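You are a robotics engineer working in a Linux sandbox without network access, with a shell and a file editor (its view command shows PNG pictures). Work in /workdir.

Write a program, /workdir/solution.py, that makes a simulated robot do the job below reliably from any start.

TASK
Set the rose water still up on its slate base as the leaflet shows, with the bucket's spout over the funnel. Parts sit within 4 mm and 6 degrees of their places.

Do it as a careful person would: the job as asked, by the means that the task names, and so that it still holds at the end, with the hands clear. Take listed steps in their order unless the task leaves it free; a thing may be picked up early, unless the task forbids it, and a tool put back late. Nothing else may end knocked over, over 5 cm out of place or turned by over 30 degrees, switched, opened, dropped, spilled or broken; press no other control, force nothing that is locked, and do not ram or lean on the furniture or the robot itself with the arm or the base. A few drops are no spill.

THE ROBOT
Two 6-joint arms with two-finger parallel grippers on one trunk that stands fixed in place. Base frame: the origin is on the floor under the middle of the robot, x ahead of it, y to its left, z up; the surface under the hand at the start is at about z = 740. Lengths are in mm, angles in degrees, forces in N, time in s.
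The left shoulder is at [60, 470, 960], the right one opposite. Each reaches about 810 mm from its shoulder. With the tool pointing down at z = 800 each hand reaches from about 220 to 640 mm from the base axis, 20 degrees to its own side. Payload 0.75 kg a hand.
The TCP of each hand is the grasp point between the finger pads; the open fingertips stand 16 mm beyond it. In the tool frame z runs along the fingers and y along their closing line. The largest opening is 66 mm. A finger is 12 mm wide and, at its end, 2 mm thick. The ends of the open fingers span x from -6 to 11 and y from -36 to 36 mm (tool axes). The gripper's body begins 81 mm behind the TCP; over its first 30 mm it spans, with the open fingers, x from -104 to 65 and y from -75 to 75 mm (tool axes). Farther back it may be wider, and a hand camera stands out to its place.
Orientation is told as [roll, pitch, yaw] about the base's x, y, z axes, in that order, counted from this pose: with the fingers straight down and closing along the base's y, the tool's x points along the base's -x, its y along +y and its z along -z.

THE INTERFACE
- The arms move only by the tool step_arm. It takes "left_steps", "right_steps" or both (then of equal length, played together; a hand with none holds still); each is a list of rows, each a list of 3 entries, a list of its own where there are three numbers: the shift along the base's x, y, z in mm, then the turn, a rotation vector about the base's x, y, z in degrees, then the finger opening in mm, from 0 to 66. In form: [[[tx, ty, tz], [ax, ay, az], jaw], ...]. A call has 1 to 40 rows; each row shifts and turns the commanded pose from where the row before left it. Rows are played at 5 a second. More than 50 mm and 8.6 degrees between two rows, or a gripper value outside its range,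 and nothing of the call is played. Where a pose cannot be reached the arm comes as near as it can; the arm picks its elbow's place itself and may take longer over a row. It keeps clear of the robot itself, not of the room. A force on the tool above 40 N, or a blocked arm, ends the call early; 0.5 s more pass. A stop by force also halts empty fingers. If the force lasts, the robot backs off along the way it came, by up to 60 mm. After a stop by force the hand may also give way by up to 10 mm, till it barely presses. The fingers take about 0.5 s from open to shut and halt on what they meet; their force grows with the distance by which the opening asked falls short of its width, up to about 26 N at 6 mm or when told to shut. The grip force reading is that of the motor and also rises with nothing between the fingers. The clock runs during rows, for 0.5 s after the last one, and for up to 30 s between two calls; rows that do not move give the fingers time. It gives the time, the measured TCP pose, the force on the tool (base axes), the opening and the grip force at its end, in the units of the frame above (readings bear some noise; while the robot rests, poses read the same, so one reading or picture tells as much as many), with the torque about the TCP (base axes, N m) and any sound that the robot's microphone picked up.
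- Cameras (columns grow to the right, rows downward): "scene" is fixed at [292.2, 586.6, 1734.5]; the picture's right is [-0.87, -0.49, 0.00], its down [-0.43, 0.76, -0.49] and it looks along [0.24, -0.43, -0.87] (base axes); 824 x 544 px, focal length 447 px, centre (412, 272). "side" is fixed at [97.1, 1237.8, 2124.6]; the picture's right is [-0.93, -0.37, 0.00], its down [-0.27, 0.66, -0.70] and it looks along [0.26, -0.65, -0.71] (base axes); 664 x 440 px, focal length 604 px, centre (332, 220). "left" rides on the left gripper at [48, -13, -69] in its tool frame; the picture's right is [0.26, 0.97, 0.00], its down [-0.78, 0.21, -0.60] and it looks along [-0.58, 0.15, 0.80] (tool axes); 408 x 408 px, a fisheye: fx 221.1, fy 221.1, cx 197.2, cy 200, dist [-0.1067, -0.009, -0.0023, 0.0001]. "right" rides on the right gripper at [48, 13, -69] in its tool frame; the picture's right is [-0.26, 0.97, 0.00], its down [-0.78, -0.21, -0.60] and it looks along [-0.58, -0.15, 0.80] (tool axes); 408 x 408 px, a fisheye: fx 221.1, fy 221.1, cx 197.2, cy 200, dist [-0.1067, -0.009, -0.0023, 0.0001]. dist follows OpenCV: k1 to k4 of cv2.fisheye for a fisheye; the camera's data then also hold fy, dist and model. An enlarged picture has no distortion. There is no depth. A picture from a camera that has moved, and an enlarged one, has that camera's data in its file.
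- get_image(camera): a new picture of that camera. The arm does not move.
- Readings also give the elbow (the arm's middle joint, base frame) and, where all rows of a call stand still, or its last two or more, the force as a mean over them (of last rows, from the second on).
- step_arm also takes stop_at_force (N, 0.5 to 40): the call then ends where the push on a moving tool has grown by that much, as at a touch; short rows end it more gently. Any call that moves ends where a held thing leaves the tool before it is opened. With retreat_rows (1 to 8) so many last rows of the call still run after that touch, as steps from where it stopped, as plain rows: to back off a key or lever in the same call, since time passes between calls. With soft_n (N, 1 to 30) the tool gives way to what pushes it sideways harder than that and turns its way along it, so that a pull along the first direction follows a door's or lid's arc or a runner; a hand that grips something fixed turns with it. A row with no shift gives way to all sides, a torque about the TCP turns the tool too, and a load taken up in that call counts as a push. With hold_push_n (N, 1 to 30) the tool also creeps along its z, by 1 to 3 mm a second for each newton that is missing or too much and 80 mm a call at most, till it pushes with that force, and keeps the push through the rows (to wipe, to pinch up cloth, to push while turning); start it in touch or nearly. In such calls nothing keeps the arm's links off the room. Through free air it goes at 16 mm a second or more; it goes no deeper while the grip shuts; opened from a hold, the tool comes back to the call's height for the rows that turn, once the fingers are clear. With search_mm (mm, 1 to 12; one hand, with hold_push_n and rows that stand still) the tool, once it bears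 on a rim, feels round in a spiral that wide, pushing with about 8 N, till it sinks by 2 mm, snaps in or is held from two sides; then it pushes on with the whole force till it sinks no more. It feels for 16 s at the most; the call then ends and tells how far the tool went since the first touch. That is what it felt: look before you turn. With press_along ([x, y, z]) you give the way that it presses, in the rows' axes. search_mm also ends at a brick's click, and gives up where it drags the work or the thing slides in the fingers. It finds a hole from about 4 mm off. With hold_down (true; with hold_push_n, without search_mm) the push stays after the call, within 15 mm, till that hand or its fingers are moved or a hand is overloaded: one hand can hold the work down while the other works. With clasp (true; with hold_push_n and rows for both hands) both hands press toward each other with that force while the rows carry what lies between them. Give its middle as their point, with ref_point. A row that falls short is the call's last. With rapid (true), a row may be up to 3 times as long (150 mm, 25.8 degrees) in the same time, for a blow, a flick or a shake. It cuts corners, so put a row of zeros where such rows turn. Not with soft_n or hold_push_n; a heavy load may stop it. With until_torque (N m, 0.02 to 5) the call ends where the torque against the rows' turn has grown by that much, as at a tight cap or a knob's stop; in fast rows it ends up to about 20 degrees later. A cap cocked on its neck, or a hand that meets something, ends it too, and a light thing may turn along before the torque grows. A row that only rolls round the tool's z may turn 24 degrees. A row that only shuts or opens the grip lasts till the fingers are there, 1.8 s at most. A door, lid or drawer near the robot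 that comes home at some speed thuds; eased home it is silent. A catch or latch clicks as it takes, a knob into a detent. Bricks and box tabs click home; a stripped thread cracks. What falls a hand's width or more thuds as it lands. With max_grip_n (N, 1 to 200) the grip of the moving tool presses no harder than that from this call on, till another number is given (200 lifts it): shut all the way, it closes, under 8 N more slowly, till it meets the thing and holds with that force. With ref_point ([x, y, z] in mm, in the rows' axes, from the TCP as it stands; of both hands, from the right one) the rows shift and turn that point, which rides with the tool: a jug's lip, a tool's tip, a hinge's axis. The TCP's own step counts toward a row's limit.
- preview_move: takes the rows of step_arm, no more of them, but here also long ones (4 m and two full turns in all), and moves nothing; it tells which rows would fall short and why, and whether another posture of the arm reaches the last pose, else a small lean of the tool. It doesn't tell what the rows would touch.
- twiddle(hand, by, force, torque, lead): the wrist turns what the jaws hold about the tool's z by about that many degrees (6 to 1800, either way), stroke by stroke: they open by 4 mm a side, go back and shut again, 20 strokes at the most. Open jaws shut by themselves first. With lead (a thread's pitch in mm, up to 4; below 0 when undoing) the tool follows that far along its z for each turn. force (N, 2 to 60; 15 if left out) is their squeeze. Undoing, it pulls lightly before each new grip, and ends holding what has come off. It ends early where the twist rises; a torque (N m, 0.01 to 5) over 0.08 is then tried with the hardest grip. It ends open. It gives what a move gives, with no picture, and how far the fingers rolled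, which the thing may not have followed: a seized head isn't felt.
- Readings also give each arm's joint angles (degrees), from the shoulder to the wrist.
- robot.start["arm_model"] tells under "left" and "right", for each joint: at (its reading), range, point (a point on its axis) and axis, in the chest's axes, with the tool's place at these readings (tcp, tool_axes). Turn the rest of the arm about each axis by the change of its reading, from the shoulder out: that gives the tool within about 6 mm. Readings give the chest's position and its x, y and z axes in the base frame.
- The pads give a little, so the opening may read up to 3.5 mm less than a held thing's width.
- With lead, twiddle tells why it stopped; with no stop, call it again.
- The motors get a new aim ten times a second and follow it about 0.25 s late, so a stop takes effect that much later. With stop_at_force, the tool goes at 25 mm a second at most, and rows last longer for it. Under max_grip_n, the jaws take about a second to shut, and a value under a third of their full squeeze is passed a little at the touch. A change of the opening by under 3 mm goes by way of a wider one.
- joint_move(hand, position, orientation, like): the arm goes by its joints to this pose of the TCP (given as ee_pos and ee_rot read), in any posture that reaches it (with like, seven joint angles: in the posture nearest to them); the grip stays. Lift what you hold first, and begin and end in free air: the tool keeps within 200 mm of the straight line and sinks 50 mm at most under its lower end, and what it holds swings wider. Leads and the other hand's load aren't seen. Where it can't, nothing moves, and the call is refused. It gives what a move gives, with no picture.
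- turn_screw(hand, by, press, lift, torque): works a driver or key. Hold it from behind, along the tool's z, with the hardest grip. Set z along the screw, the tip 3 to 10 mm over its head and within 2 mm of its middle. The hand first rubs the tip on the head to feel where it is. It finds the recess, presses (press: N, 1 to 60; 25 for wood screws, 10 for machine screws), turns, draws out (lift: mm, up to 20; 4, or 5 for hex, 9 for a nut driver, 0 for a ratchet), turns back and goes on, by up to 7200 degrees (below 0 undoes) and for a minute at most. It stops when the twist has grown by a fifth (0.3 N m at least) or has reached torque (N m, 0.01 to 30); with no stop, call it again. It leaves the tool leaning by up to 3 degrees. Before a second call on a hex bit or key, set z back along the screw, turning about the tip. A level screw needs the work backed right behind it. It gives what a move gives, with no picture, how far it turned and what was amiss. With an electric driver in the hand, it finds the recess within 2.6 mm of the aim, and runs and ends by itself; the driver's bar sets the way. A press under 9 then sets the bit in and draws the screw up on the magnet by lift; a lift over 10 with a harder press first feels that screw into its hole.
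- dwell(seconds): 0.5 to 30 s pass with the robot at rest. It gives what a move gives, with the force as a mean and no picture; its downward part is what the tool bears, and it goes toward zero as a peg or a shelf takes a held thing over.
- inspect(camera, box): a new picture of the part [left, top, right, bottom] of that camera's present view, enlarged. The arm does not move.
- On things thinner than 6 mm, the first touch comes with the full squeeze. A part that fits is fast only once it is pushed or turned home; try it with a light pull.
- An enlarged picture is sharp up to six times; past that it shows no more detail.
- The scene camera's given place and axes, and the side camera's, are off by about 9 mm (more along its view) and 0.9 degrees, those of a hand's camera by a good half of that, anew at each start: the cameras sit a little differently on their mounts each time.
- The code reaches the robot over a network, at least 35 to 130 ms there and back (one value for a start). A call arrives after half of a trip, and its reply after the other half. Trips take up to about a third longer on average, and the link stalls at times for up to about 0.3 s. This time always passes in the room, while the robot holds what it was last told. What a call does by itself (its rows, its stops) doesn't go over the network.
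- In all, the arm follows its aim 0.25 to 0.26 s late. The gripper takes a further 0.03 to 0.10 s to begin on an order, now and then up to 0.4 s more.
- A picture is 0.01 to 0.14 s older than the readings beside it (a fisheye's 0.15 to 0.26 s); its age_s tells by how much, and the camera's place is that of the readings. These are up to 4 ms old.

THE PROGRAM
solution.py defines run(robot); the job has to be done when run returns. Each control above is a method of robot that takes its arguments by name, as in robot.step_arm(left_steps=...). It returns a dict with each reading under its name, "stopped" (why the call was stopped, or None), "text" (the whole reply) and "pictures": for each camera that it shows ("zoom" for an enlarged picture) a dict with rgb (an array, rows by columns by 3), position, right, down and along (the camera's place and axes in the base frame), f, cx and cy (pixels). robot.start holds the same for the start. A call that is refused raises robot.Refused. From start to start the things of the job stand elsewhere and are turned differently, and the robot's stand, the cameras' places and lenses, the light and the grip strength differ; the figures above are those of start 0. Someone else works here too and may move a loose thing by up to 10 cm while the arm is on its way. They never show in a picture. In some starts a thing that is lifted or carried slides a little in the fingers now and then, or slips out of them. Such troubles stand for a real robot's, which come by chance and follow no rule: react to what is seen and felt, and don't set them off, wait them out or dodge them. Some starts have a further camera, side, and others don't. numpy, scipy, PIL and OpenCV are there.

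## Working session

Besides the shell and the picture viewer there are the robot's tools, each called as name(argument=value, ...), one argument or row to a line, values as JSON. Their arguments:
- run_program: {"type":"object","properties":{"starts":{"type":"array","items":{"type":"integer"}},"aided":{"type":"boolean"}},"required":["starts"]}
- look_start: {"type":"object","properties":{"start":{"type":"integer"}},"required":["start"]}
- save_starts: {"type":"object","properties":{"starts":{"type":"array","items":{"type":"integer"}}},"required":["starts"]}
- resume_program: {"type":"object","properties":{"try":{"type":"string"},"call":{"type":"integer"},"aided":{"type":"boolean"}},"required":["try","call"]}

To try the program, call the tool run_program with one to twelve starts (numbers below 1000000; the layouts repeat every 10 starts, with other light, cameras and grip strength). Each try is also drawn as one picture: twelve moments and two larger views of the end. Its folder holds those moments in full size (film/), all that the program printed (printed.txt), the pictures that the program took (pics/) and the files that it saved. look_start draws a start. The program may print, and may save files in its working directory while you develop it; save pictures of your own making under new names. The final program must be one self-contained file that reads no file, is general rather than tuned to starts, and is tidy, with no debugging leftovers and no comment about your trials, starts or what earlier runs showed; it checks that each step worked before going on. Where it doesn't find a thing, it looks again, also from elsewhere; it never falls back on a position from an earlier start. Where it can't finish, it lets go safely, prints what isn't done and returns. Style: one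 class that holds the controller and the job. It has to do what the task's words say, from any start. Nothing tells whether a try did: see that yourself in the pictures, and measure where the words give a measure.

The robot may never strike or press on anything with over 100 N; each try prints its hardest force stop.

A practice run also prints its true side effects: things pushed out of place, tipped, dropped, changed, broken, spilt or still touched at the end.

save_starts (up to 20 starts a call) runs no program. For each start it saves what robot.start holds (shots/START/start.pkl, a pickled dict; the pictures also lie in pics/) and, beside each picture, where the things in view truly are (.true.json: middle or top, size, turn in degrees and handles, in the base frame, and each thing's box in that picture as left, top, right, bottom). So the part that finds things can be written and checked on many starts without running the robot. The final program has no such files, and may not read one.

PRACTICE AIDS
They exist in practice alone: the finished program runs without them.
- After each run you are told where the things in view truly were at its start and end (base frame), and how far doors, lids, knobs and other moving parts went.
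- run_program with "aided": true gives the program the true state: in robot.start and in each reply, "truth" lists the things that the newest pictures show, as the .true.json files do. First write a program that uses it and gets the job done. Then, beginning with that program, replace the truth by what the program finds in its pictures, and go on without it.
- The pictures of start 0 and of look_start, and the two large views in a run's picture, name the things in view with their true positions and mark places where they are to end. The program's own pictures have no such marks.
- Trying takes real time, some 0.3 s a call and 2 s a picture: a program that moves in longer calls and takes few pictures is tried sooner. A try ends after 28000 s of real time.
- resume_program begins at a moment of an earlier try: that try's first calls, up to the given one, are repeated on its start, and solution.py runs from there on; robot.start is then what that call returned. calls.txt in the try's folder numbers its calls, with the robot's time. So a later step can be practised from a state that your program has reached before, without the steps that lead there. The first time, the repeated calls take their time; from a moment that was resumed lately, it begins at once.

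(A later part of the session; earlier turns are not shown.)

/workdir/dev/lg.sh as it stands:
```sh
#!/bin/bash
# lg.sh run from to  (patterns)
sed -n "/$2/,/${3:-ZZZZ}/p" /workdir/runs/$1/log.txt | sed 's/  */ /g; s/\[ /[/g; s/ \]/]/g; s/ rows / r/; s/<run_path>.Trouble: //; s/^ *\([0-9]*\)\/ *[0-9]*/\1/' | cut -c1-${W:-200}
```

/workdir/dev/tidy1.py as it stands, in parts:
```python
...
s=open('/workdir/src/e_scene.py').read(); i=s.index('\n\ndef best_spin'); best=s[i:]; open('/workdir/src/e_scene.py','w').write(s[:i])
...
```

View /workdir/view/b.png

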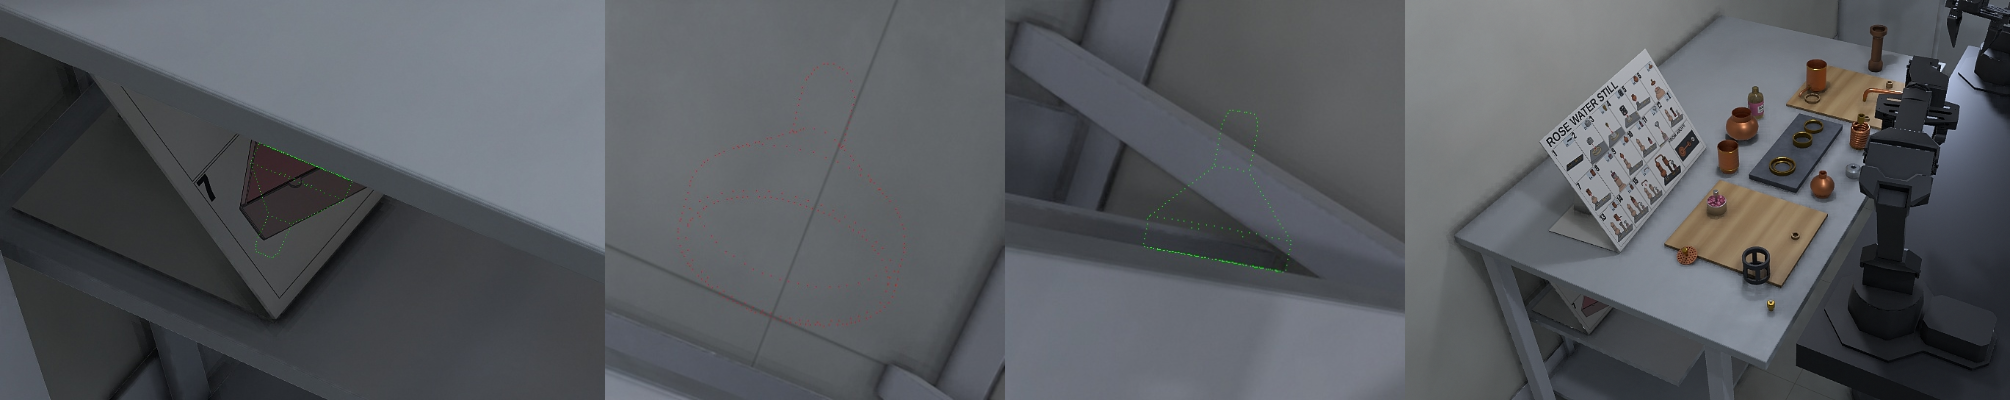

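View /workdir/view/a.png

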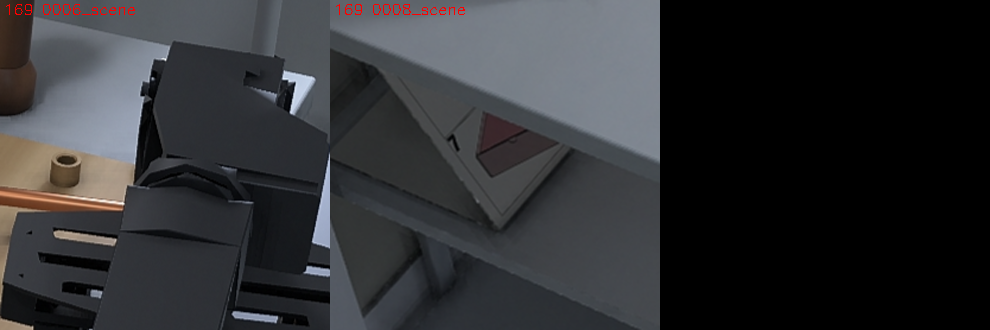

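```bash
cd /workdir; W=170 dev/lg.sh 027_start168 'CHECKPOINT bucket' | grep -v '^[0-9]* #' | head -120; cat runs/027_start168/printed.txt | head -20; ls runs/027_start168
```

```text
693 >> CHECKPOINT bucket call 415
695 0416_scene | slate ? q0.34 s0.11 | coil + q0.74 s0.36 x13 d0.5
697 0417_scene | bucket + q0.72 s0.74 x0 d0.0 | pipe + q0.83 s1.00 x0 d0.0
697 0418_scene | bucket + q0.71 s0.74 x0 d0.0
701 planned bucket ('bucket', array([410., 40., 740.]))
701 0419_side | bucket + q0.65 s0.69 x1 d0.0
701 >> PICK bucket right width 58 tilt 30 cost 0.0 at [617.2 -107.6 790.5] q [36.8 53.1 54.8 -20.1 50. 45.]
711 0422_right | bucket + q0.78 s1.00 x2 d0.1 | cooler + q0.62 s0.16 x5 d0.1
717 0424_right | bucket + q0.76 s1.00 x1 d0.1 | cooler + q0.56 s0.17 x5 d0.1
717 0429_right | bucket + q0.72 s1.00 x0 d0.6
717 >> in hand: shift [0.9 -0.1 -0.9] turn [0.5 0.1 -0.3] width 58.1
723 0431_right | bucket + q0.71 s1.00 x0 d0.1
726 0433_right | bucket + q0.70 s1.00 x0 d0.0
726 0437_right | bucket + q0.74 s1.00 x1 d1.3
726 >> CHECKPOINT bucket2 call 437
728 0438_scene | slate + q0.58 s0.62 x4 d0.1 | bucket + q0.74 s0.90 x1 d0.1 | coil + q0.74 s0.63 x1 d0.3
729 0439_scene | pipe + q0.84 s0.57 x0 d0.0
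730 0440_scene | bucket + q0.75 s0.90 x1 d0.1
730 planned bucket ('bucket', None)
730 0441_side | bucket + q0.73 s0.93 x0 d0.0
730 >> PICK bucket left width 58 tilt 45 cost 0.0 at [425.4 56.2 781.5] q [-64.7 41.3 88. 63.9 47.4 -107.]
739 0444_left | bucket + q0.74 s1.00 x3 d0.3 | slate + q0.52 s0.19 x2 d0.0
745 0446_left | bucket + q0.76 s1.00 x1 d0.1 | slate + q0.52 s0.37 x1 d0.0
745 0451_left | bucket + q0.69 s1.00 x1 d1.7
745 >> in hand: shift [0.9 0. 0.3] turn [-3.5 0.1 -2.8] width 58.2
753 0454_left | bucket + q0.76 s1.00 x0 d0.1 | pillar + q0.74 s0.45 x2 d0.4 | slate + q0.90 s0.08 x6 d0.1 | bottle + q0.68 s0.36 x0 d0.0 | funnel + q0.76 s0.41 x0 d0.0
753 >> wanted 35.7 aside 2.7 height 31.1 lean 1.1 seen [True, True]
755 0455_scene | bucket ? q0.83 s0.26 x62 d0.0 | pillar + q0.76 s0.68 x1 d0.1 | slate + q0.66 s0.23 x2 d0.0 | burner ? q0.00 s0.00 | wick ho ? q0.00 s0.00 | stand ? q0.44
755 >> wanted 35.7 aside 2.9 height 31.1 lean 1.1 seen [None, True]
757 0456_side | bucket ? q0.77 s0.45 x55 d0.0 | pillar + q0.77 s0.74 x1 d0.1 | slate + q0.63 s0.22 x1 d0.0 | burner ? q0.66 s0.05 | wick ho ? q0.00 s0.00 | stand ? q0.33 
757 >> wanted 35.7 aside 2.9 height 31.1 lean 1.1 seen [None, True]
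760 0458_left | bucket + q0.77 s1.00 x0 d0.0 | pillar + q0.71 s0.33 x3 d0.1 | slate + q0.84 s0.10 x6 d0.0 | bottle + q0.68 s0.39 x1 d0.0 | funnel + q0.76 s0.43 x1 d0.0
760 >> wanted 15.7 aside 2.3 height 13.0 lean 0.7 seen [True, True]
763 0460_left | bucket + q0.76 s1.00 x0 d0.0 | pillar + q0.71 s0.32 x1 d0.1 | slate + q0.84 s0.10 x6 d0.0 | bottle + q0.71 s0.39 x1 d0.0 | funnel + q0.74 s0.41 x0 d0.0
763 >> wanted 15.7 aside 1.3 height 14.7 lean 0.2 seen [True, True]
766 0462_left | bucket + q0.76 s1.00 x0 d0.0 | pillar + q0.74 s0.28 x3 d0.1 | slate + q0.84 s0.11 x4 d0.0 | bottle + q0.73 s0.40 x1 d0.0 | funnel + q0.69 s0.40 x0 d0.0
766 >> wanted 3.7 aside 0.5 height 3.9 lean 0.3 seen [True, True]
771 0464_left | bucket + q0.76 s1.00 x0 d0.0 | pillar + q0.74 s0.27 x4 d0.1 | slate + q0.83 s0.11 x4 d0.0 | bottle + q0.73 s0.40 x1 d0.0 | funnel + q0.72 s0.40 x0 d0.0
771 >> wanted -2.0 aside 0.6 height 0.3 lean 0.2 seen [True, True]
776 0467_left | bucket + q0.71 s1.00 x5 d3.0 | pillar + q0.62 s0.35 x2 d0.0 | slate + q0.78 s0.16 x1 d0.0 | bottle + q0.68 s0.48 x0 d0.0 | funnel + q0.76 s0.52 x0 d0.0
776 >> check aside 0.5 height 0.4 lean 0.6 seen [True, True]
777 0468_scene | bucket ? q0.82 s0.33 x56 d0.0 | pillar + q0.82 s0.40 x5 d0.1 | slate + q0.68 s0.27 x2 d0.0 | burner ? q0.44 s0.10 | wick ho ? q0.00 s0.00 | stand ? q0.39
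777 >> check aside 0.5 height 0.3 lean 0.6 seen [None, True]
778 0469_side | bucket + q0.70 s0.60 x45 d2.5 | pillar + q0.83 s0.42 x1 d0.0 | slate + q0.66 s0.25 x1 d0.0 | burner ? q0.55 s0.12 | wick ho ? q0.00 s0.00 | stand ? q0.38 
778 >> check aside 1.1 height -0.1 lean 4.4 seen [True, True]
778 >> CHECKPOINT coil call 469
780 0470_scene | slate + q0.58 s0.61 x2 d0.0 | coil + q0.81 s0.30 x19 d0.3
783 planned coil ('coil', array([430., 20., 740.]))
783 0471_scene | pipe + q0.85 s0.30 x4 d0.1
783 >> PICK coil right width 19 tilt 60 cost 0.0 at [635. 8.6 786.6] q [35.9 65.1 44.4 50.1 19. -52.3]
792 0474_right | coil + q0.67 s1.00 x2 d0.0 | slate + q0.71 s0.28 x2 d0.2
797 0476_right | coil + q0.70 s1.00 x12 d0.2 | slate + q0.73 s0.26 x5 d0.2
797 0481_right | coil + q0.62 s0.92 x1 d1.2
797 >> in hand: shift [-0.3 0.1 -0.3] turn [0.2 -0.7 -0.4] width 18.0
803 0483_right | coil + q0.66 s0.94 x201 d6.3
807 0485_right | coil + q0.67 s0.94 x0 d0.1
807 0489_right | coil + q0.76 s1.00 x1 d1.3
807 >> CHECKPOINT coil2 call 489
808 0490_scene | slate + q0.57 s0.62 x4 d0.0 | coil + q0.69 s1.00 x2 d0.9
808 planned coil ('coil', None)
808 0491_scene | pipe + q0.77 s0.93 x0 d0.0
808 >> PICK coil left width 19 tilt 60 cost 0.0 at [431.4 20.7 786.5] q [-68.5 56.4 62.9 67.5 73.8 -114.7]
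816 0494_left | coil + q0.70 s1.00 x1 d0.2 | slate + q0.67 s0.49 x0 d0.0 | cooler + q0.58 s0.10 x14 d0.0
821 0496_left | coil + q0.57 s1.00 x3 d0.2 | slate + q0.70 s0.42 x0 d0.0 | cooler + q0.78 s0.09 x5 d0.1
821 0501_left | coil + q0.62 s0.84 x0 d0.8
821 >> in hand: shift [-0.3 0. 1.1] turn [-0.7 0.3 0.3] width 18.3
830 0504_left | coil + q0.65 s0.82 x3 d0.4 | bucket ? q0.67 s0.06 | funnel ? q0.92 s0.10
830 >> wanted 93.8 aside 1.5 height 89.9 lean 0.4 seen [True, None]
831 0505_scene | coil + q0.63 s0.62 x7 d0.5 | bucket + q0.76 s0.88 x1 d0.1 | slate ? q0.96 s0.03 | pot ? q0.83 s0.10 | sieve ? q0.00 s0.00 | column + q0.85 s0.14 x3 d0.1 
831 >> wanted 93.8 aside 1.1 height 89.6 lean 0.2 seen [True, True]
832 0506_side | coil + q0.77 s0.63 x6 d0.2 | bucket + q0.74 s0.87 x0 d0.0 | pot + q0.73 s0.22 x0 d0.0 | sieve ? q0.00 s0.00 | column + q0.66 s0.32 x5 d0.1 | basket ? q0.0
832 >> wanted 93.8 aside 1.1 height 89.4 lean 0.4 seen [True, True]
834 0508_left | coil + q0.59 s0.84 x1 d0.0 | bucket ? q0.61 s0.12 | funnel + q0.81 s0.14 x1 d0.0
834 >> wanted 73.8 aside 1.7 height 74.0 lean 0.7 seen [True, None]
836 0509_scene | coil + q0.57 s0.62 x5 d0.2 | bucket + q0.77 s0.85 x0 d0.0 | slate ? q0.96 s0.04 | pot + q0.79 s0.16 x1 d0.0 | sieve ? q0.00 s0.00 | column + q0.81 s0.22 
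836 >> wanted 73.8 aside 1.7 height 74.1 lean 0.5 seen [True, True]
837 0510_side | coil + q0.69 s0.62 x2 d0.1 | bucket + q0.70 s0.84 x0 d0.0 | pot + q0.75 s0.23 x0 d0.0 | sieve ? q0.00 s0.00 | column + q0.66 s0.29 x5 d0.0 | basket ? q0.0
837 >> wanted 73.8 aside 1.7 height 74.2 lean 0.4 seen [True, True]
840 0512_left | coil + q0.61 s0.59 x6 d0.0 | bucket + q0.64 s0.30 x1 d0.0 | funnel + q0.71 s0.25 x0 d0.0
840 >> wanted 61.8 aside 0.7 height 58.7 lean 0.6 seen [True, True]
843 0514_left | coil + q0.68 s0.43 x1 d0.0 | bucket + q0.69 s0.46 x1 d0.1 | bottle ? q0.92 s0.04 | funnel + q0.68 s0.27 x1 d0.0
843 >> wanted 36.7 aside 0.4 height 38.5 lean 0.1 seen [True, True]
846 0516_left | coil + q0.74 s0.24 x2 d0.0 | bucket + q0.71 s0.52 x1 d0.0 | slate ? q0.98 s0.01 | bottle ? q0.68 s0.13 | funnel + q0.72 s0.26 x1 d0.0
846 >> wanted 16.5 aside 0.7 height 15.0 lean 0.2 seen [True, True]
850 0518_left | coil + q0.77 s0.20 x5 d0.0 | bucket + q0.77 s0.70 x2 d0.1 | slate ? q0.00 s0.00 | bottle + q0.70 s0.20 x1 d0.0 | funnel + q0.70 s0.26 x1 d0.0 | pillar ? q
850 >> wanted -2.0 aside 0.4 height -0.1 lean 0.1 seen [True, True]
855 0521_left | coil + q0.78 s0.33 x2 d2.0 | bucket + q0.77 s0.89 x1 d0.1 | slate ? q0.90 s0.02 | bottle + q0.72 s0.37 x1 d0.0 | funnel + q0.80 s0.43 x0 d0.0 | pillar + q
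855 >> check aside 0.2 height -0.6 lean 0.1 seen [True, True]
855 >> check aside 0.2 height -0.6 lean 0.1 seen [None, None]
855 >> check aside 0.2 height -0.6 lean 0.1 seen [None, None]
855 >> CHECKPOINT pipe call 521
857 0522_scene | slate + q0.51 s0.59 x0 d0.0
857 0523_scene | pipe + q0.83 s0.14 x7 d0.1
858 planned pipe ('pipe', None)
858 0524_scene | pipe + q0.84 s0.14 x6 d0.1
858 >> PICK pipe left width 12 tilt -60 cost 0.0 at [411. -135.6 772.1] q [-59.3 59.8 53.3 -4.1 26.7 -39.8]
862 0526_left | pipe + q0.82 s1.00 x2 d0.0 | cooler ? q0.35 s0.25
867 0528_left | pipe + q0.81 s1.00 x3 d0.0 | cooler ? q0.38 s0.29
867 0533_left | pipe + q0.69 s0.74 x3 d0.7
867 >> in hand: shift [0.8 -0.5 0.9] turn [-3.9 0.4 1.9] width 10.9
871 0535_left | pipe + q0.74 s0.73 x0 d0.1 | dome + q0.61 s0.30 x0 d0.1 | coil + q0.70 s0.36 x1 d0.2 | slate + q0.80 s0.18 x0 d0.0 | burner ? q0.00 s0.00 | stand ? q0.00 
871 >> wanted 36.5 aside 1.7 height 37.2 lean 0.3 seen [True, True, True]
873 0536_scene | pipe + q0.82 s0.62 x1 d0.2 | dome + q0.73 s0.78 x1 d0.1 | coil + q0.69 s0.35 x2 d0.0 | pot ? q0.00 s0.00 | sieve ? q0.00 s0.00 | column + q0.76 s0.20 x4 
873 >> wanted 36.5 aside 1.8 height 37.3 lean 0.2 seen [True, True, True]
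875 0537_side | pipe + q0.80 s0.69 x1 d0.1 | dome + q0.61 s0.78 x0 d0.0 | coil + q0.65 s0.35 x1 d0.0 | pot ? q0.74 s0.06 | sieve ? q0.00 s0.00 | column + q0.66 s0.37 x8 d
875 >> wanted 36.5 aside 1.8 height 37.2 lean 0.1 seen [True, True, True]
877 0539_left | pipe + q0.74 s0.73 x0 d0.0 | dome + q0.68 s0.35 x1 d0.0 | coil ? q0.34 s0.07 | slate + q0.79 s0.17 x0 d0.0 | burner ? q0.00 s0.00 | stand ? q0.00 s0.00 | 
877 >> wanted 16.5 aside 0.7 height 16.2 lean 0.1 seen [True, True, None]
879 0540_scene | pipe + q0.77 s0.60 x1 d0.1 | dome + q0.75 s0.75 x0 d0.0 | coil + q0.78 s0.31 x2 d0.1 | pot ? q0.86 s0.08 | sieve ? q0.00 s0.00 | column + q0.82 s0.22 x3 
879 >> wanted 16.5 aside 0.7 height 16.3 lean 0.2 seen [True, True, True]
880 0541_side | pipe + q0.78 s0.68 x1 d0.1 | dome + q0.63 s0.73 x0 d0.0 | coil + q0.64 s0.31 x2 d0.0 | pot ? q0.75 s0.14 | sieve ? q0.00 s0.00 | column + q0.70 s0.35 x3 d
880 >> wanted 16.5 aside 0.7 height 16.3 lean 0.2 seen [True, True, True]
884 0543_left | pipe + q0.76 s0.70 x0 d0.0 | dome + q0.73 s0.30 x0 d0.0 | coil ? q0.00 s0.00 | slate + q0.81 s0.15 x3 d0.0 | burner ? q0.00 s0.00 | stand ? q0.00 s0.00 | 
884 >> wanted 4.5 aside 0.3 height 6.4 lean 0.1 seen [True, True, None]
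888 0545_left | pipe + q0.76 s0.67 x0 d0.0 | dome + q0.67 s0.29 x5 d0.0 | coil ? q0.00 s0.00 | slate + q0.82 s0.14 x2 d0.0 | burner ? q0.00 s0.00 | stand ? q0.00 s0.00 | 
888 >> wanted -2.0 aside 0.6 height -0.1 lean 0.3 seen [True, True, None]
894 0548_left | pipe + q0.83 s0.85 x0 d0.6 | dome + q0.75 s0.69 x1 d0.0 | coil + q0.59 s0.26 x1 d0.1 | slate + q0.82 s0.22 x0 d0.0 | burner ? q0.00 s0.00 | wick ho ? q0.0
894 >> check aside 0.6 height -0.3 lean 0.6 seen [True, True, True]
896 0549_scene | pipe + q0.81 s0.45 x1 d0.3 | dome + q0.68 s0.51 x3 d0.1 | coil + q0.72 s0.29 x2 d0.1 | slate ? q0.96 s0.02 | pot ? q0.84 s0.14 | sieve ? q0.00 s0.00 | co
896 >> check aside 0.6 height -0.3 lean 0.6 seen [True, True, True]
survey 101s cpu 17 []
The still is set up.
end 936s cpu 127 calls 610 seated 14
calls.txt
ck_basket.pkl
ck_bottle.pkl
ck_bottle2.pkl
ck_bucket.pkl
ck_bucket2.pkl
ck_bucket3.pkl
ck_burner.pkl
ck_coil.pkl
ck_coil2.pkl
ck_coil3.pkl
ck_column.pkl
ck_dome.pkl
ck_funnel.pkl
ck_funnel2.pkl
ck_pillar.pkl
ck_pillar2.pkl
ck_pipe.pkl
ck_pipe2.pkl
ck_pot.pkl
ck_sieve.pkl
ck_stand.pkl
ck_wick.pkl
film
film.png
log.txt
ov
pics
printed.txt
rec.pkl
solution.py
start.pkl
```

```bash
cd /workdir; W=170 dev/lg.sh 027_start168 '0549_scene' | grep -v '^[0-9]* #' | grep -v "check aside" | cut -c1-330 | head -70; grep STILL runs/027_start168/log.txt; python - <<'E'
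import cv2,numpy as np,glob
d='/workdir/runs/027_start168/'
ims=[cv2.imread(d+'ov/%s.jpg'%n) for n in ('0451_left','0454_left','0455_scene','0456_side','0467_left','0469_side')]
ims=[cv2.resize(i,(int(i.shape[1]*480/i.shape[0]),480)) for i in ims]
a,b=np.hstack(ims[:3]),np.hstack(ims[3:]); w=max(a.shape[1],b.shape[1])
cv2.imwrite('/workdir/view/a.png',np.vstack([np.pad(x,((0,0),(0,w-x.shape[1]),(0,0))) for x in (a,b)]))
E
```

```text
896 0549_scene | pipe + q0.81 s0.45 x1 d0.3 | dome + q0.68 s0.51 x3 d0.1 | coil + q0.72 s0.29 x2 d0.1 | slate ? q0.96 s0.02 | pot ? q0.84 s0.14 | sieve ? q0.00 s0.00 | co
897 0550_side | pipe + q0.85 s0.47 x2 d0.1 | dome + q0.56 s0.53 x1 d0.0 | coil + q0.64 s0.28 x1 d0.0 | pot + q0.73 s0.22 x0 d0.0 | sieve ? q0.00 s0.00 | column + q0.59 s0
900 0552_scene | slate + q0.53 s0.62 x4 d0.0
901 0553_side | slate + q0.57 s0.60 x1 d0.0
901 0554_scene | burner + q0.50 s0.15 x0 d0.0
901 0555_side | burner + q0.57 s0.16 x1 d0.0
902 0556_side | wick ho ? q0.00 s0.00
903 0557_scene | stand ? q0.25 s0.39
903 0558_side | stand ? q0.36 s0.41
904 0559_scene | pot + q0.83 s0.45 x0 d0.0
904 0560_side | pot + q0.82 s0.47 x0 d0.0
905 0561_scene | column + q0.65 s0.33 x14 d0.0
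905 0562_side | column + q0.63 s0.35 x11 d0.0
906 0563_scene | dome + q0.70 s0.71 x2 d0.0
907 0564_side | dome + q0.59 s0.70 x2 d0.0
907 0565_scene | bottle + q0.72 s0.74 x0 d0.0
908 0566_side | bottle + q0.71 s0.74 x0 d0.0
908 0567_scene | funnel + q0.77 s0.85 x0 d0.0
909 0568_side | funnel + q0.78 s0.85 x0 d0.0
909 0569_scene | pillar + q0.78 s0.40 x1 d0.0
910 0570_side | pillar + q0.84 s0.41 x1 d0.0
910 0571_scene | bucket + q0.77 s0.94 x2 d0.0
910 0572_side | bucket + q0.76 s0.90 x1 d0.0
910 >> STILL burn 0.6/0.7/0.1 wick 0.4/-0.2/0.4 stan 1.2/0.4/0.4 pot 0.2/0.2/0.2 siev 0.6/0.1/0.2 colu 0.5/-0.4/0.4 bask 0.4/-0.1/0.1 dome 0.8/0.6/0.1 bott 0.2/0.5/0.1 fu
910 >> CHECKPOINT bucket3 call 572
912 0573_scene | slate + q0.61 s0.61 x2 d0.0 | bucket + q0.76 s0.94 x0 d0.2 | coil + q0.66 s0.28 x1 d0.2 | pipe + q0.89 s0.86 x0 d0.1
912 0574_scene | bucket + q0.77 s0.94 x0 d0.1
913 0575_side | bucket + q0.76 s0.91 x0 d0.0
913 0576_scene | bucket + q0.78 s0.93 x0 d0.0 | pillar + q0.78 s0.42 x1 d0.0 | slate + q0.69 s0.21 x2 d0.0 | burner ? q0.00 s0.00 | wick ho ? q0.00 s0.00 | stand ? q0.00 
914 0577_side | bucket + q0.75 s0.91 x0 d0.0 | pillar + q0.81 s0.43 x1 d0.0 | slate + q0.67 s0.21 x0 d0.0 | burner ? q0.00 s0.00 | wick ho ? q0.00 s0.00 | stand + q0.45 s
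914 >> CHECKPOINT coil3 call 577
916 0578_scene | slate + q0.61 s0.62 x2 d0.0 | coil + q0.69 s0.29 x0 d0.1 | pipe + q0.89 s0.86 x0 d0.0
916 0579_scene | coil + q0.71 s0.30 x1 d0.2 | bucket + q0.77 s0.94 x0 d0.0 | slate + q0.90 s0.06 x2 d0.0 | pot + q0.84 s0.18 x1 d0.0 | sieve ? q0.00 s0.00 | column + q0.6
917 0580_side | coil + q0.66 s0.29 x1 d0.0 | bucket + q0.77 s0.91 x0 d0.0 | slate ? q0.94 s0.05 | stand ? q0.00 s0.00 | pot + q0.75 s0.25 x0 d0.0 | sieve ? q0.00 s0.00 | 
917 >> CHECKPOINT pipe2 call 580
918 0581_scene | slate + q0.61 s0.62 x2 d0.0 | pipe + q0.90 s0.85 x0 d0.0
919 0582_scene | pipe + q0.91 s0.86 x0 d0.1
920 0583_side | pipe + q0.87 s0.86 x1 d0.0
920 0584_scene | pipe + q0.91 s0.86 x0 d0.0 | dome + q0.73 s0.72 x1 d0.0 | coil + q0.70 s0.29 x1 d0.1 | slate ? q0.96 s0.02 | pot ? q0.84 s0.13 | sieve ? q0.00 s0.00 | co
921 0585_side | pipe + q0.87 s0.85 x1 d0.0 | dome + q0.58 s0.71 x1 d0.0 | coil + q0.71 s0.28 x1 d0.0 | pot + q0.74 s0.21 x0 d0.0 | sieve ? q0.00 s0.00 | column + q0.59 s0
923 0586_scene | slate + q0.51 s0.62 x3 d0.0
923 0587_side | slate + q0.58 s0.60 x1 d0.0
924 0588_scene | burner + q0.52 s0.15 x0 d0.0
924 0589_side | burner + q0.59 s0.17 x0 d0.0
925 0590_side | wick ho ? q0.00 s0.00
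925 0591_scene | stand ? q0.33 s0.37
926 0592_side | stand ? q0.37 s0.41
926 0593_scene | pot + q0.84 s0.45 x0 d0.0
927 0594_side | pot + q0.80 s0.45 x0 d0.0
928 0595_scene | column + q0.68 s0.26 x2 d0.0
928 0596_side | column + q0.65 s0.36 x9 d0.0
929 0597_scene | dome + q0.70 s0.71 x0 d0.0
930 0598_side | dome + q0.58 s0.70 x1 d0.0
930 0599_scene | bottle + q0.74 s0.73 x0 d0.0
931 0600_side | bottle + q0.71 s0.73 x0 d0.0
931 0601_scene | funnel + q0.78 s0.85 x0 d0.0
932 0602_side | funnel + q0.78 s0.85 x0 d0.0
933 0603_scene | pillar + q0.79 s0.40 x6 d0.0
933 0604_side | pillar + q0.84 s0.42 x1 d0.0
934 0605_scene | bucket + q0.78 s0.93 x0 d0.0
934 0606_side | bucket + q0.75 s0.91 x0 d0.0
935 0607_scene | coil + q0.74 s0.28 x2 d0.1
936 0608_side | coil + q0.69 s0.27 x0 d0.0
936 0609_scene | pipe + q0.90 s0.86 x0 d0.0
936 0610_side | pipe + q0.88 s0.86 x1 d0.0
936 >> STILL burn 0.6/0.8/0.1 wick 0.4/-0.3/0.4 stan 1.1/0.5/0.6 pot 0.3/0.1/0.2 siev 0.6/0.1/0.2 colu 0.5/-0.6/0.5 bask 0.4/-0.1/0.1 dome 0.8/0.7/0.0 bott 0.2/0.6/0.1 fu
 910/120 >> STILL burn 0.6/0.7/0.1 wick 0.4/-0.2/0.4 stan 1.2/0.4/0.4 pot 0.2/0.2/0.2 siev 0.6/0.1/0.2 colu 0.5/-0.4/0.4 bask 0.4/-0.1/0.1 dome 0.8/0.6/0.1 bott 0.2/0.5/0.1 funn 0.7/0.4/0.3 pill 0.5/0.8/0.1
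 936/127 >> STILL burn 0.6/0.8/0.1 wick 0.4/-0.3/0.4 stan 1.1/0.5/0.6 pot 0.3/0.1/0.2 siev 0.6/0.1/0.2 colu 0.5/-0.6/0.5 bask 0.4/-0.1/0.1 dome 0.8/0.7/0.0 bott 0.2/0.6/0.1 funn 0.7/0.4/0.3 pill 0.5/0.9/0.1 buck 0.6/0.3/4.5 coil 0.6/-0.2/0.2 pipe 0.6/-0.1/0.6
```

View /workdir/view/a.png

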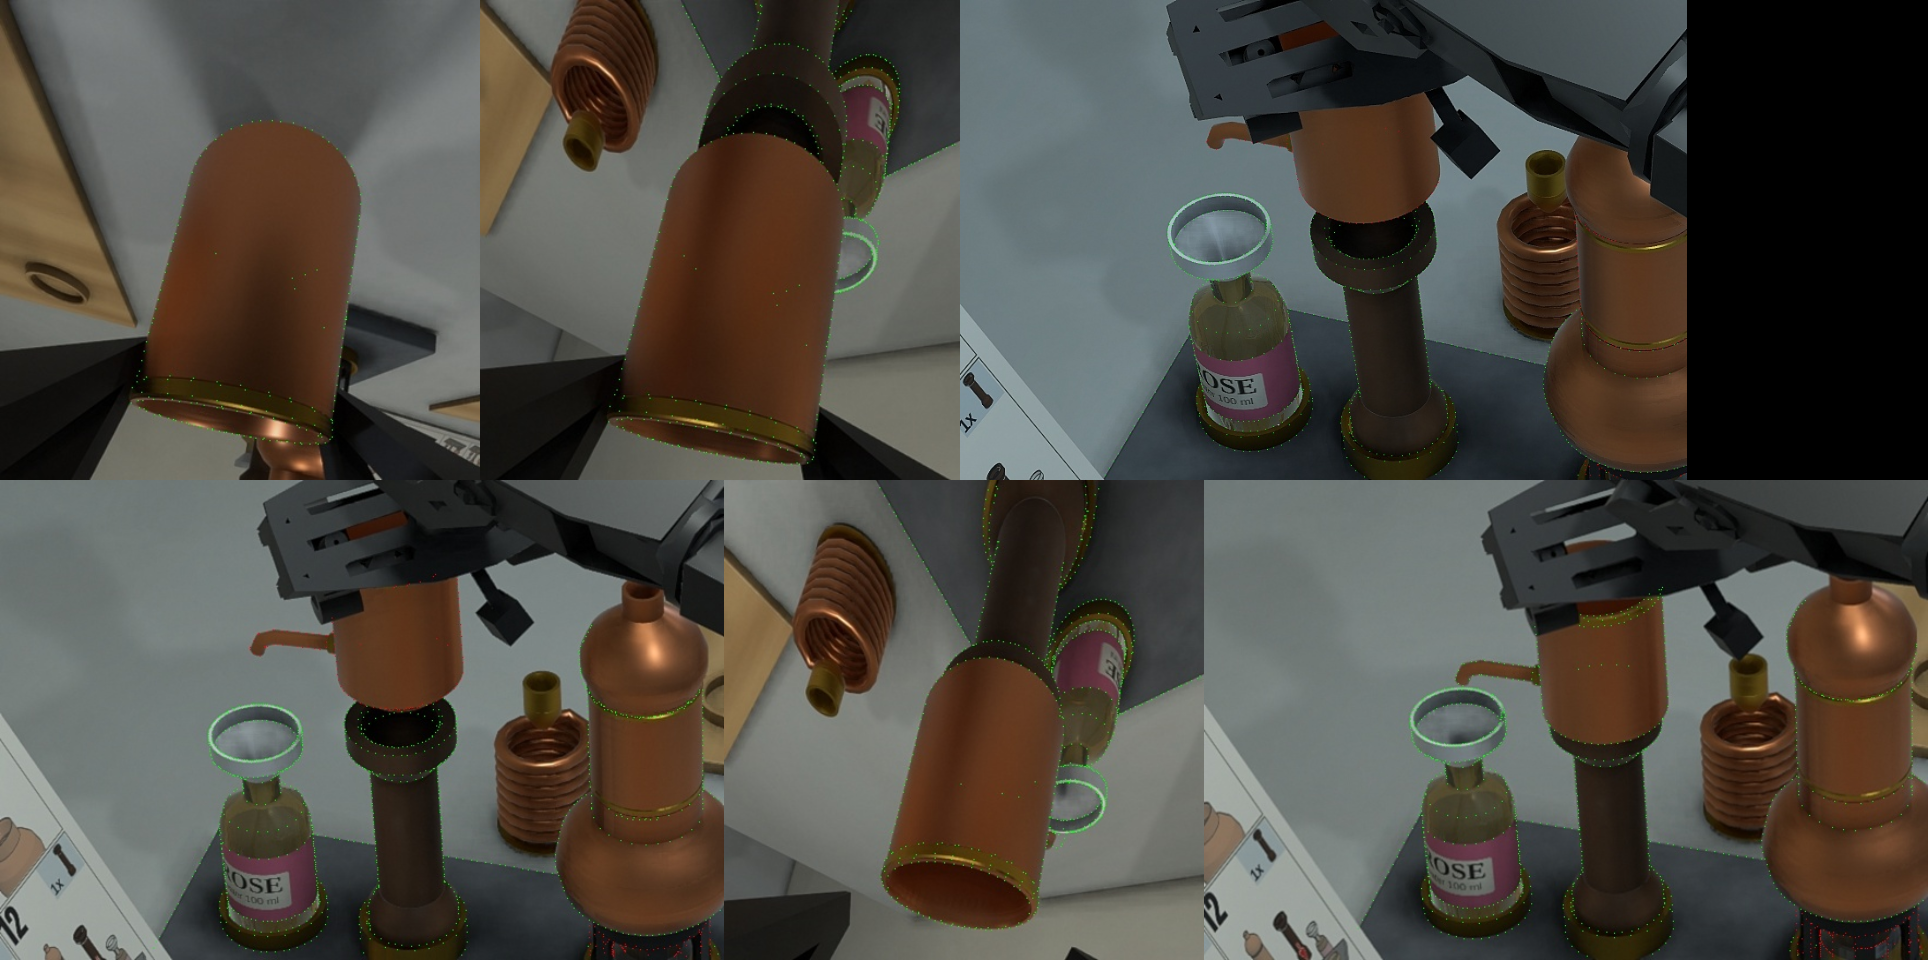

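```bash
cd /workdir; sed -n 120,316p src/a_geometry.py
```

```text
def thin_out(points, cell):
    """One of the points for each cube of this size."""
    return points[np.unique(np.round(points / cell), axis=0, return_index=True)[1]]


def circle(count):
    """Cosines and sines of so many even steps round a circle."""
    angles = np.arange(count) * 2 * np.pi / count
    return np.cos(angles), np.sin(angles)


def grid_of(xs, ys, z):
    return np.stack(np.meshgrid(xs, ys, [z]), -1).reshape(-1, 3).astype(float)


def turns_about_z(degrees):
    return frames(about("Z", np.asarray(degrees)[:, None] * DEG))


# ---------------------------------------------------------------------- solids

class Solid:
    """A body with `grid`, its surface as rows of closed loops, and a signed `distance`."""

    def __init__(self, grid, colour):
        self.grid, self.colour = grid, colour
        self.centre = (grid.min((0, 1)) + grid.max((0, 1))) / 2
        self.reach = norm(grid - self.centre).max()

    def cuts(self, points, rays, lengths, margin):
        """Which of the rays from the points come nearer to the solid than the margin."""
        offset = self.centre - points
        middle = np.sum(offset * rays, 1)
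        half = np.sqrt(np.maximum((self.reach + margin) ** 2 - np.sum(offset ** 2, 1) + middle ** 2, 0))
        first, last = np.maximum(middle - half, .8), np.minimum(middle + half, lengths)
        found = first < last
        if found.any():
            gone = first[found, None] + (last - first)[found, None] * np.linspace(0, 1, 32) ** 1.3
            x, y, z = ((points[found, k, None] + gone * rays[found, k, None]).astype("f4") for k in range(3))
            found[found] = self.distance(x, y, z).min(1) < margin
        return found


class Profile:
    """Distances from a line through points of a plane, negative inside if it is closed, as a table."""

    def __init__(self, corners, closed):
        self.low = corners.min(0).astype("f4") - 8
        u, v = np.meshgrid(*(np.arange(a, b + 8, .25) for a, b in zip(self.low, corners.max(0))), indexing="ij")
        cells, distance, inside = np.stack([u, v], -1), np.full(u.shape, 1e3), np.zeros(u.shape, bool)
        for a, b in zip(corners, np.roll(corners, -1, 0) if closed else corners[1:]):
            if a[0] or b[0]:
                share = np.clip((cells - a) @ (b - a) / ((b - a) @ (b - a)), 0, 1)
                distance = np.minimum(distance, norm(cells - a - share[..., None] * (b - a)))
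            if closed and a[1] != b[1]:
                inside ^= ((a[1] > v) != (b[1] > v)) & (u < a[0] + (v - a[1]) * (b[0] - a[0]) / (b[1] - a[1]))
        self.table = np.where(inside, -distance, distance).astype("f4")

    def distance(self, u, v):
        (rows, columns), u, v = self.table.shape, (u - self.low[0]) * 4, (v - self.low[1]) * 4
        i, j = np.minimum(np.maximum(u, 0), rows - 1), np.minimum(np.maximum(v, 0), columns - 1)
        beyond = np.sqrt((u - i) ** 2 + (v - j) ** 2) / 4
        return self.table.take((i + .5).astype("i4") * columns + (j + .5).astype("i4")) + beyond


class Lathe(Solid):
    """An outline of (radius, height) points turned about an upright axis at x, y."""

    def __init__(self, outline, colour=None, x=0.0, y=0.0):
        corners = np.array(outline, float)
        rows = corners if corners[0, 0] == 0 else np.vstack([corners, corners[:2]])
        cos, sin = circle(60 if corners[:, 0].max() > 10 else 24)
        super().__init__(np.stack([x + rows[:, :1] * cos, y + rows[:, :1] * sin, rows[:, 1:] + 0 * cos], -1), colour)
        self.x, self.y, self.profile = x, y, Profile(corners, True)

    def distance(self, x, y, z):
        return self.profile.distance(np.sqrt((x - self.x) ** 2 + (y - self.y) ** 2), z)


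class Tube(Solid):
    """A round tube along a path of (x, z) points in the plane y = 0."""

    def __init__(self, path, radius, colour=None):
        self.radius, self.profile = radius, Profile(np.array(path, float), False)
        path = np.insert(np.array(path, float), 1, 0, axis=1)
        legs = unit(np.diff(path, axis=0))
        across = cross(EY, unit(np.vstack([legs[:1], legs]) + np.vstack([legs, legs[-1:]])))
        cos, sin = circle(24)
        loops = path[:, None] + radius * (cos[:, None] * across[:, None] + sin[:, None] * EY)
        super().__init__(np.concatenate([0 * loops[:1] + path[0], loops, 0 * loops[:1] + path[-1]]), colour)

    def distance(self, x, y, z):
        return np.sqrt(self.profile.distance(x, z) ** 2 + y ** 2) - self.radius


class Block(Solid):
    """A convex solid through loops of as many corners each."""

    def __init__(self, loops, colour=None):
        loops = np.array(loops, float)
        if cross(loops[0, 1] - loops[0, 0], loops[0, 2] - loops[0, 1]) @ (loops[-1, 0] - loops[0, 0]) < 0:
            loops = loops[:, ::-1]
        caps = 0 * loops + loops.mean(1, keepdims=True)
        super().__init__(np.concatenate([caps[:1], loops, caps[-1:]]), colour)
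        planes = np.unique(ConvexHull(loops.reshape(-1, 3)).equations.round(5), axis=0)
        self.normals, self.heights = planes[:, :3], planes[:, 3:]

    def distance(self, x, y, z):
        return (self.normals @ np.array([x, y, z]) + self.heights).max(0)

    def cuts(self, points, rays, lengths, margin):
        rate = self.normals @ rays.T + 1e-9
        meet = (margin - self.normals @ points.T - self.heights) / rate
        return np.where(rate < 0, meet, .8).max(0) < np.where(rate > 0, meet, lengths).min(0)


def box(xs, ys, zs, colour=None, pose=np.eye(4)):
    loops = [[(xs[i], ys[j], z) for i, j in ((0, 0), (1, 0), (1, 1), (0, 1))] for z in zs]
    return Block(apply(pose, np.array(loops, float)), colour)


def grid_faces(grid):
    """The four corners of each face of a surface grid, and its normal, as long as twice its area."""
    beside = np.roll(grid, -1, 1)
    corners = np.stack([grid[:-1], beside[:-1], grid[1:], beside[1:]], 2)
    return corners, cross(beside[1:] - grid[:-1], grid[1:] - beside[:-1])


def grid_edges(grid):
    """Both ends of each edge of a surface grid, and the normals of its two faces."""
    beside, normal = np.roll(grid, -1, 1), unit(grid_faces(grid)[1])
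    pairs = ((grid[:-1], grid[1:-1]), (grid[1:], beside[1:-1]), (normal, normal[:-1]),
             (np.roll(normal, 1, 1), normal[1:]))
    return [np.concatenate([along.reshape(-1, 3), around.reshape(-1, 3)]) for along, around in pairs]


def evenly(sizes, count):
    """Indices that pick `count` items evenly by their sizes."""
    total = np.cumsum(sizes)
    return np.searchsorted(total, (np.arange(count) + .5) / count * total[-1])


class Shape:
    """A rigid union of solids, with short pieces of all its edges.

    `clarity` is how well those show; between the two heights `vague` they are not to be relied on.
    A shape with a `front` can only be told from that side.
    """

    def __init__(self, solids, step=1.5, clarity=1.0, vague=(0, 0), front=(0, 0, 0)):
        self.solids, self.clarity, self.front = solids, clarity, np.array(front)
        edges = [grid_edges(solid.grid) for solid in solids]
        start, end, face_a, face_b = (np.concatenate(column) for column in zip(*edges))
        length, bend = norm(end - start), np.sum(face_a * face_b, 1)
        count = np.ceil(length / step).astype(int) * (bend < .9999)
        edge = np.repeat(np.arange(len(count)), count)
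        share = (np.arange(len(edge)) - np.repeat(np.cumsum(count) - count, count) + .5) / count[edge]
        self.point = start[edge] + share[:, None] * (end - start)[edge]
        self.piece = (end - start)[edge] / count[edge, None]
        self.faces, self.sharp = np.array([face_a[edge], face_b[edge]], "f4"), bend[edge] < np.cos(28 * DEG)
        self.heights = np.sum(self.faces * self.point, 2).astype("f4")
        self.centre, self.half = (start.min(0) + start.max(0)) / 2, np.ptp(start, axis=0) / 2
        self.radius = norm(start - self.centre).max()
        self.true = (self.point[:, 2] <= vague[0]) | (self.point[:, 2] >= vague[1])

    @cached_property
    def patches(self):
        """For each coloured solid: its colour, points all over it and their normals."""
        found, chance = [], np.random.default_rng(0)
        for solid in self.solids:
            if solid.colour:
                corners, normals = grid_faces(solid.grid)
                pick = evenly(norm(normals).ravel(), 150)
                points = np.sum(corners.reshape(-1, 4, 3)[pick] * chance.dirichlet([.6] * 4, len(pick))[..., None], 1)
                found.append((np.array(solid.colour), points, unit(normals.reshape(-1, 3)[pick])))
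        return found

    def distance(self, points):
        x, y, z = points.T
        return np.min([solid.distance(x, y, z) for solid in self.solids], axis=0)

    def hides(self, points, eye, margin):
        """Which of the lines from the points to the eye come nearer to the shape than the margin."""
        rays, lengths = unit(eye - points), norm(eye - points) - 15
        return np.any([solid.cuts(points, rays, lengths, margin) for solid in self.solids], axis=0)

    def contour(self, eye, count, wanted=None):
        """About `count` wanted edge pieces that show from the eye, which lie on an outline, and the share wanted."""
        a, b = self.faces @ eye.astype("f4") > self.heights
        index = np.flatnonzero(self.true & ((a != b) | (self.sharp & a & b)))
        sizes = norm(cross(self.piece[index], unit(eye - self.point[index]))) * np.where(a != b, 1, .5)[index]
        kept = sizes * wanted(self.point[index]) if wanted else sizes
        index = index[np.unique(evenly(kept, 2 * count))]
        index = index[~self.hides(self.point[index], eye, -.3)]
        return index, (a != b)[index], kept.sum() / sizes.sum()
```

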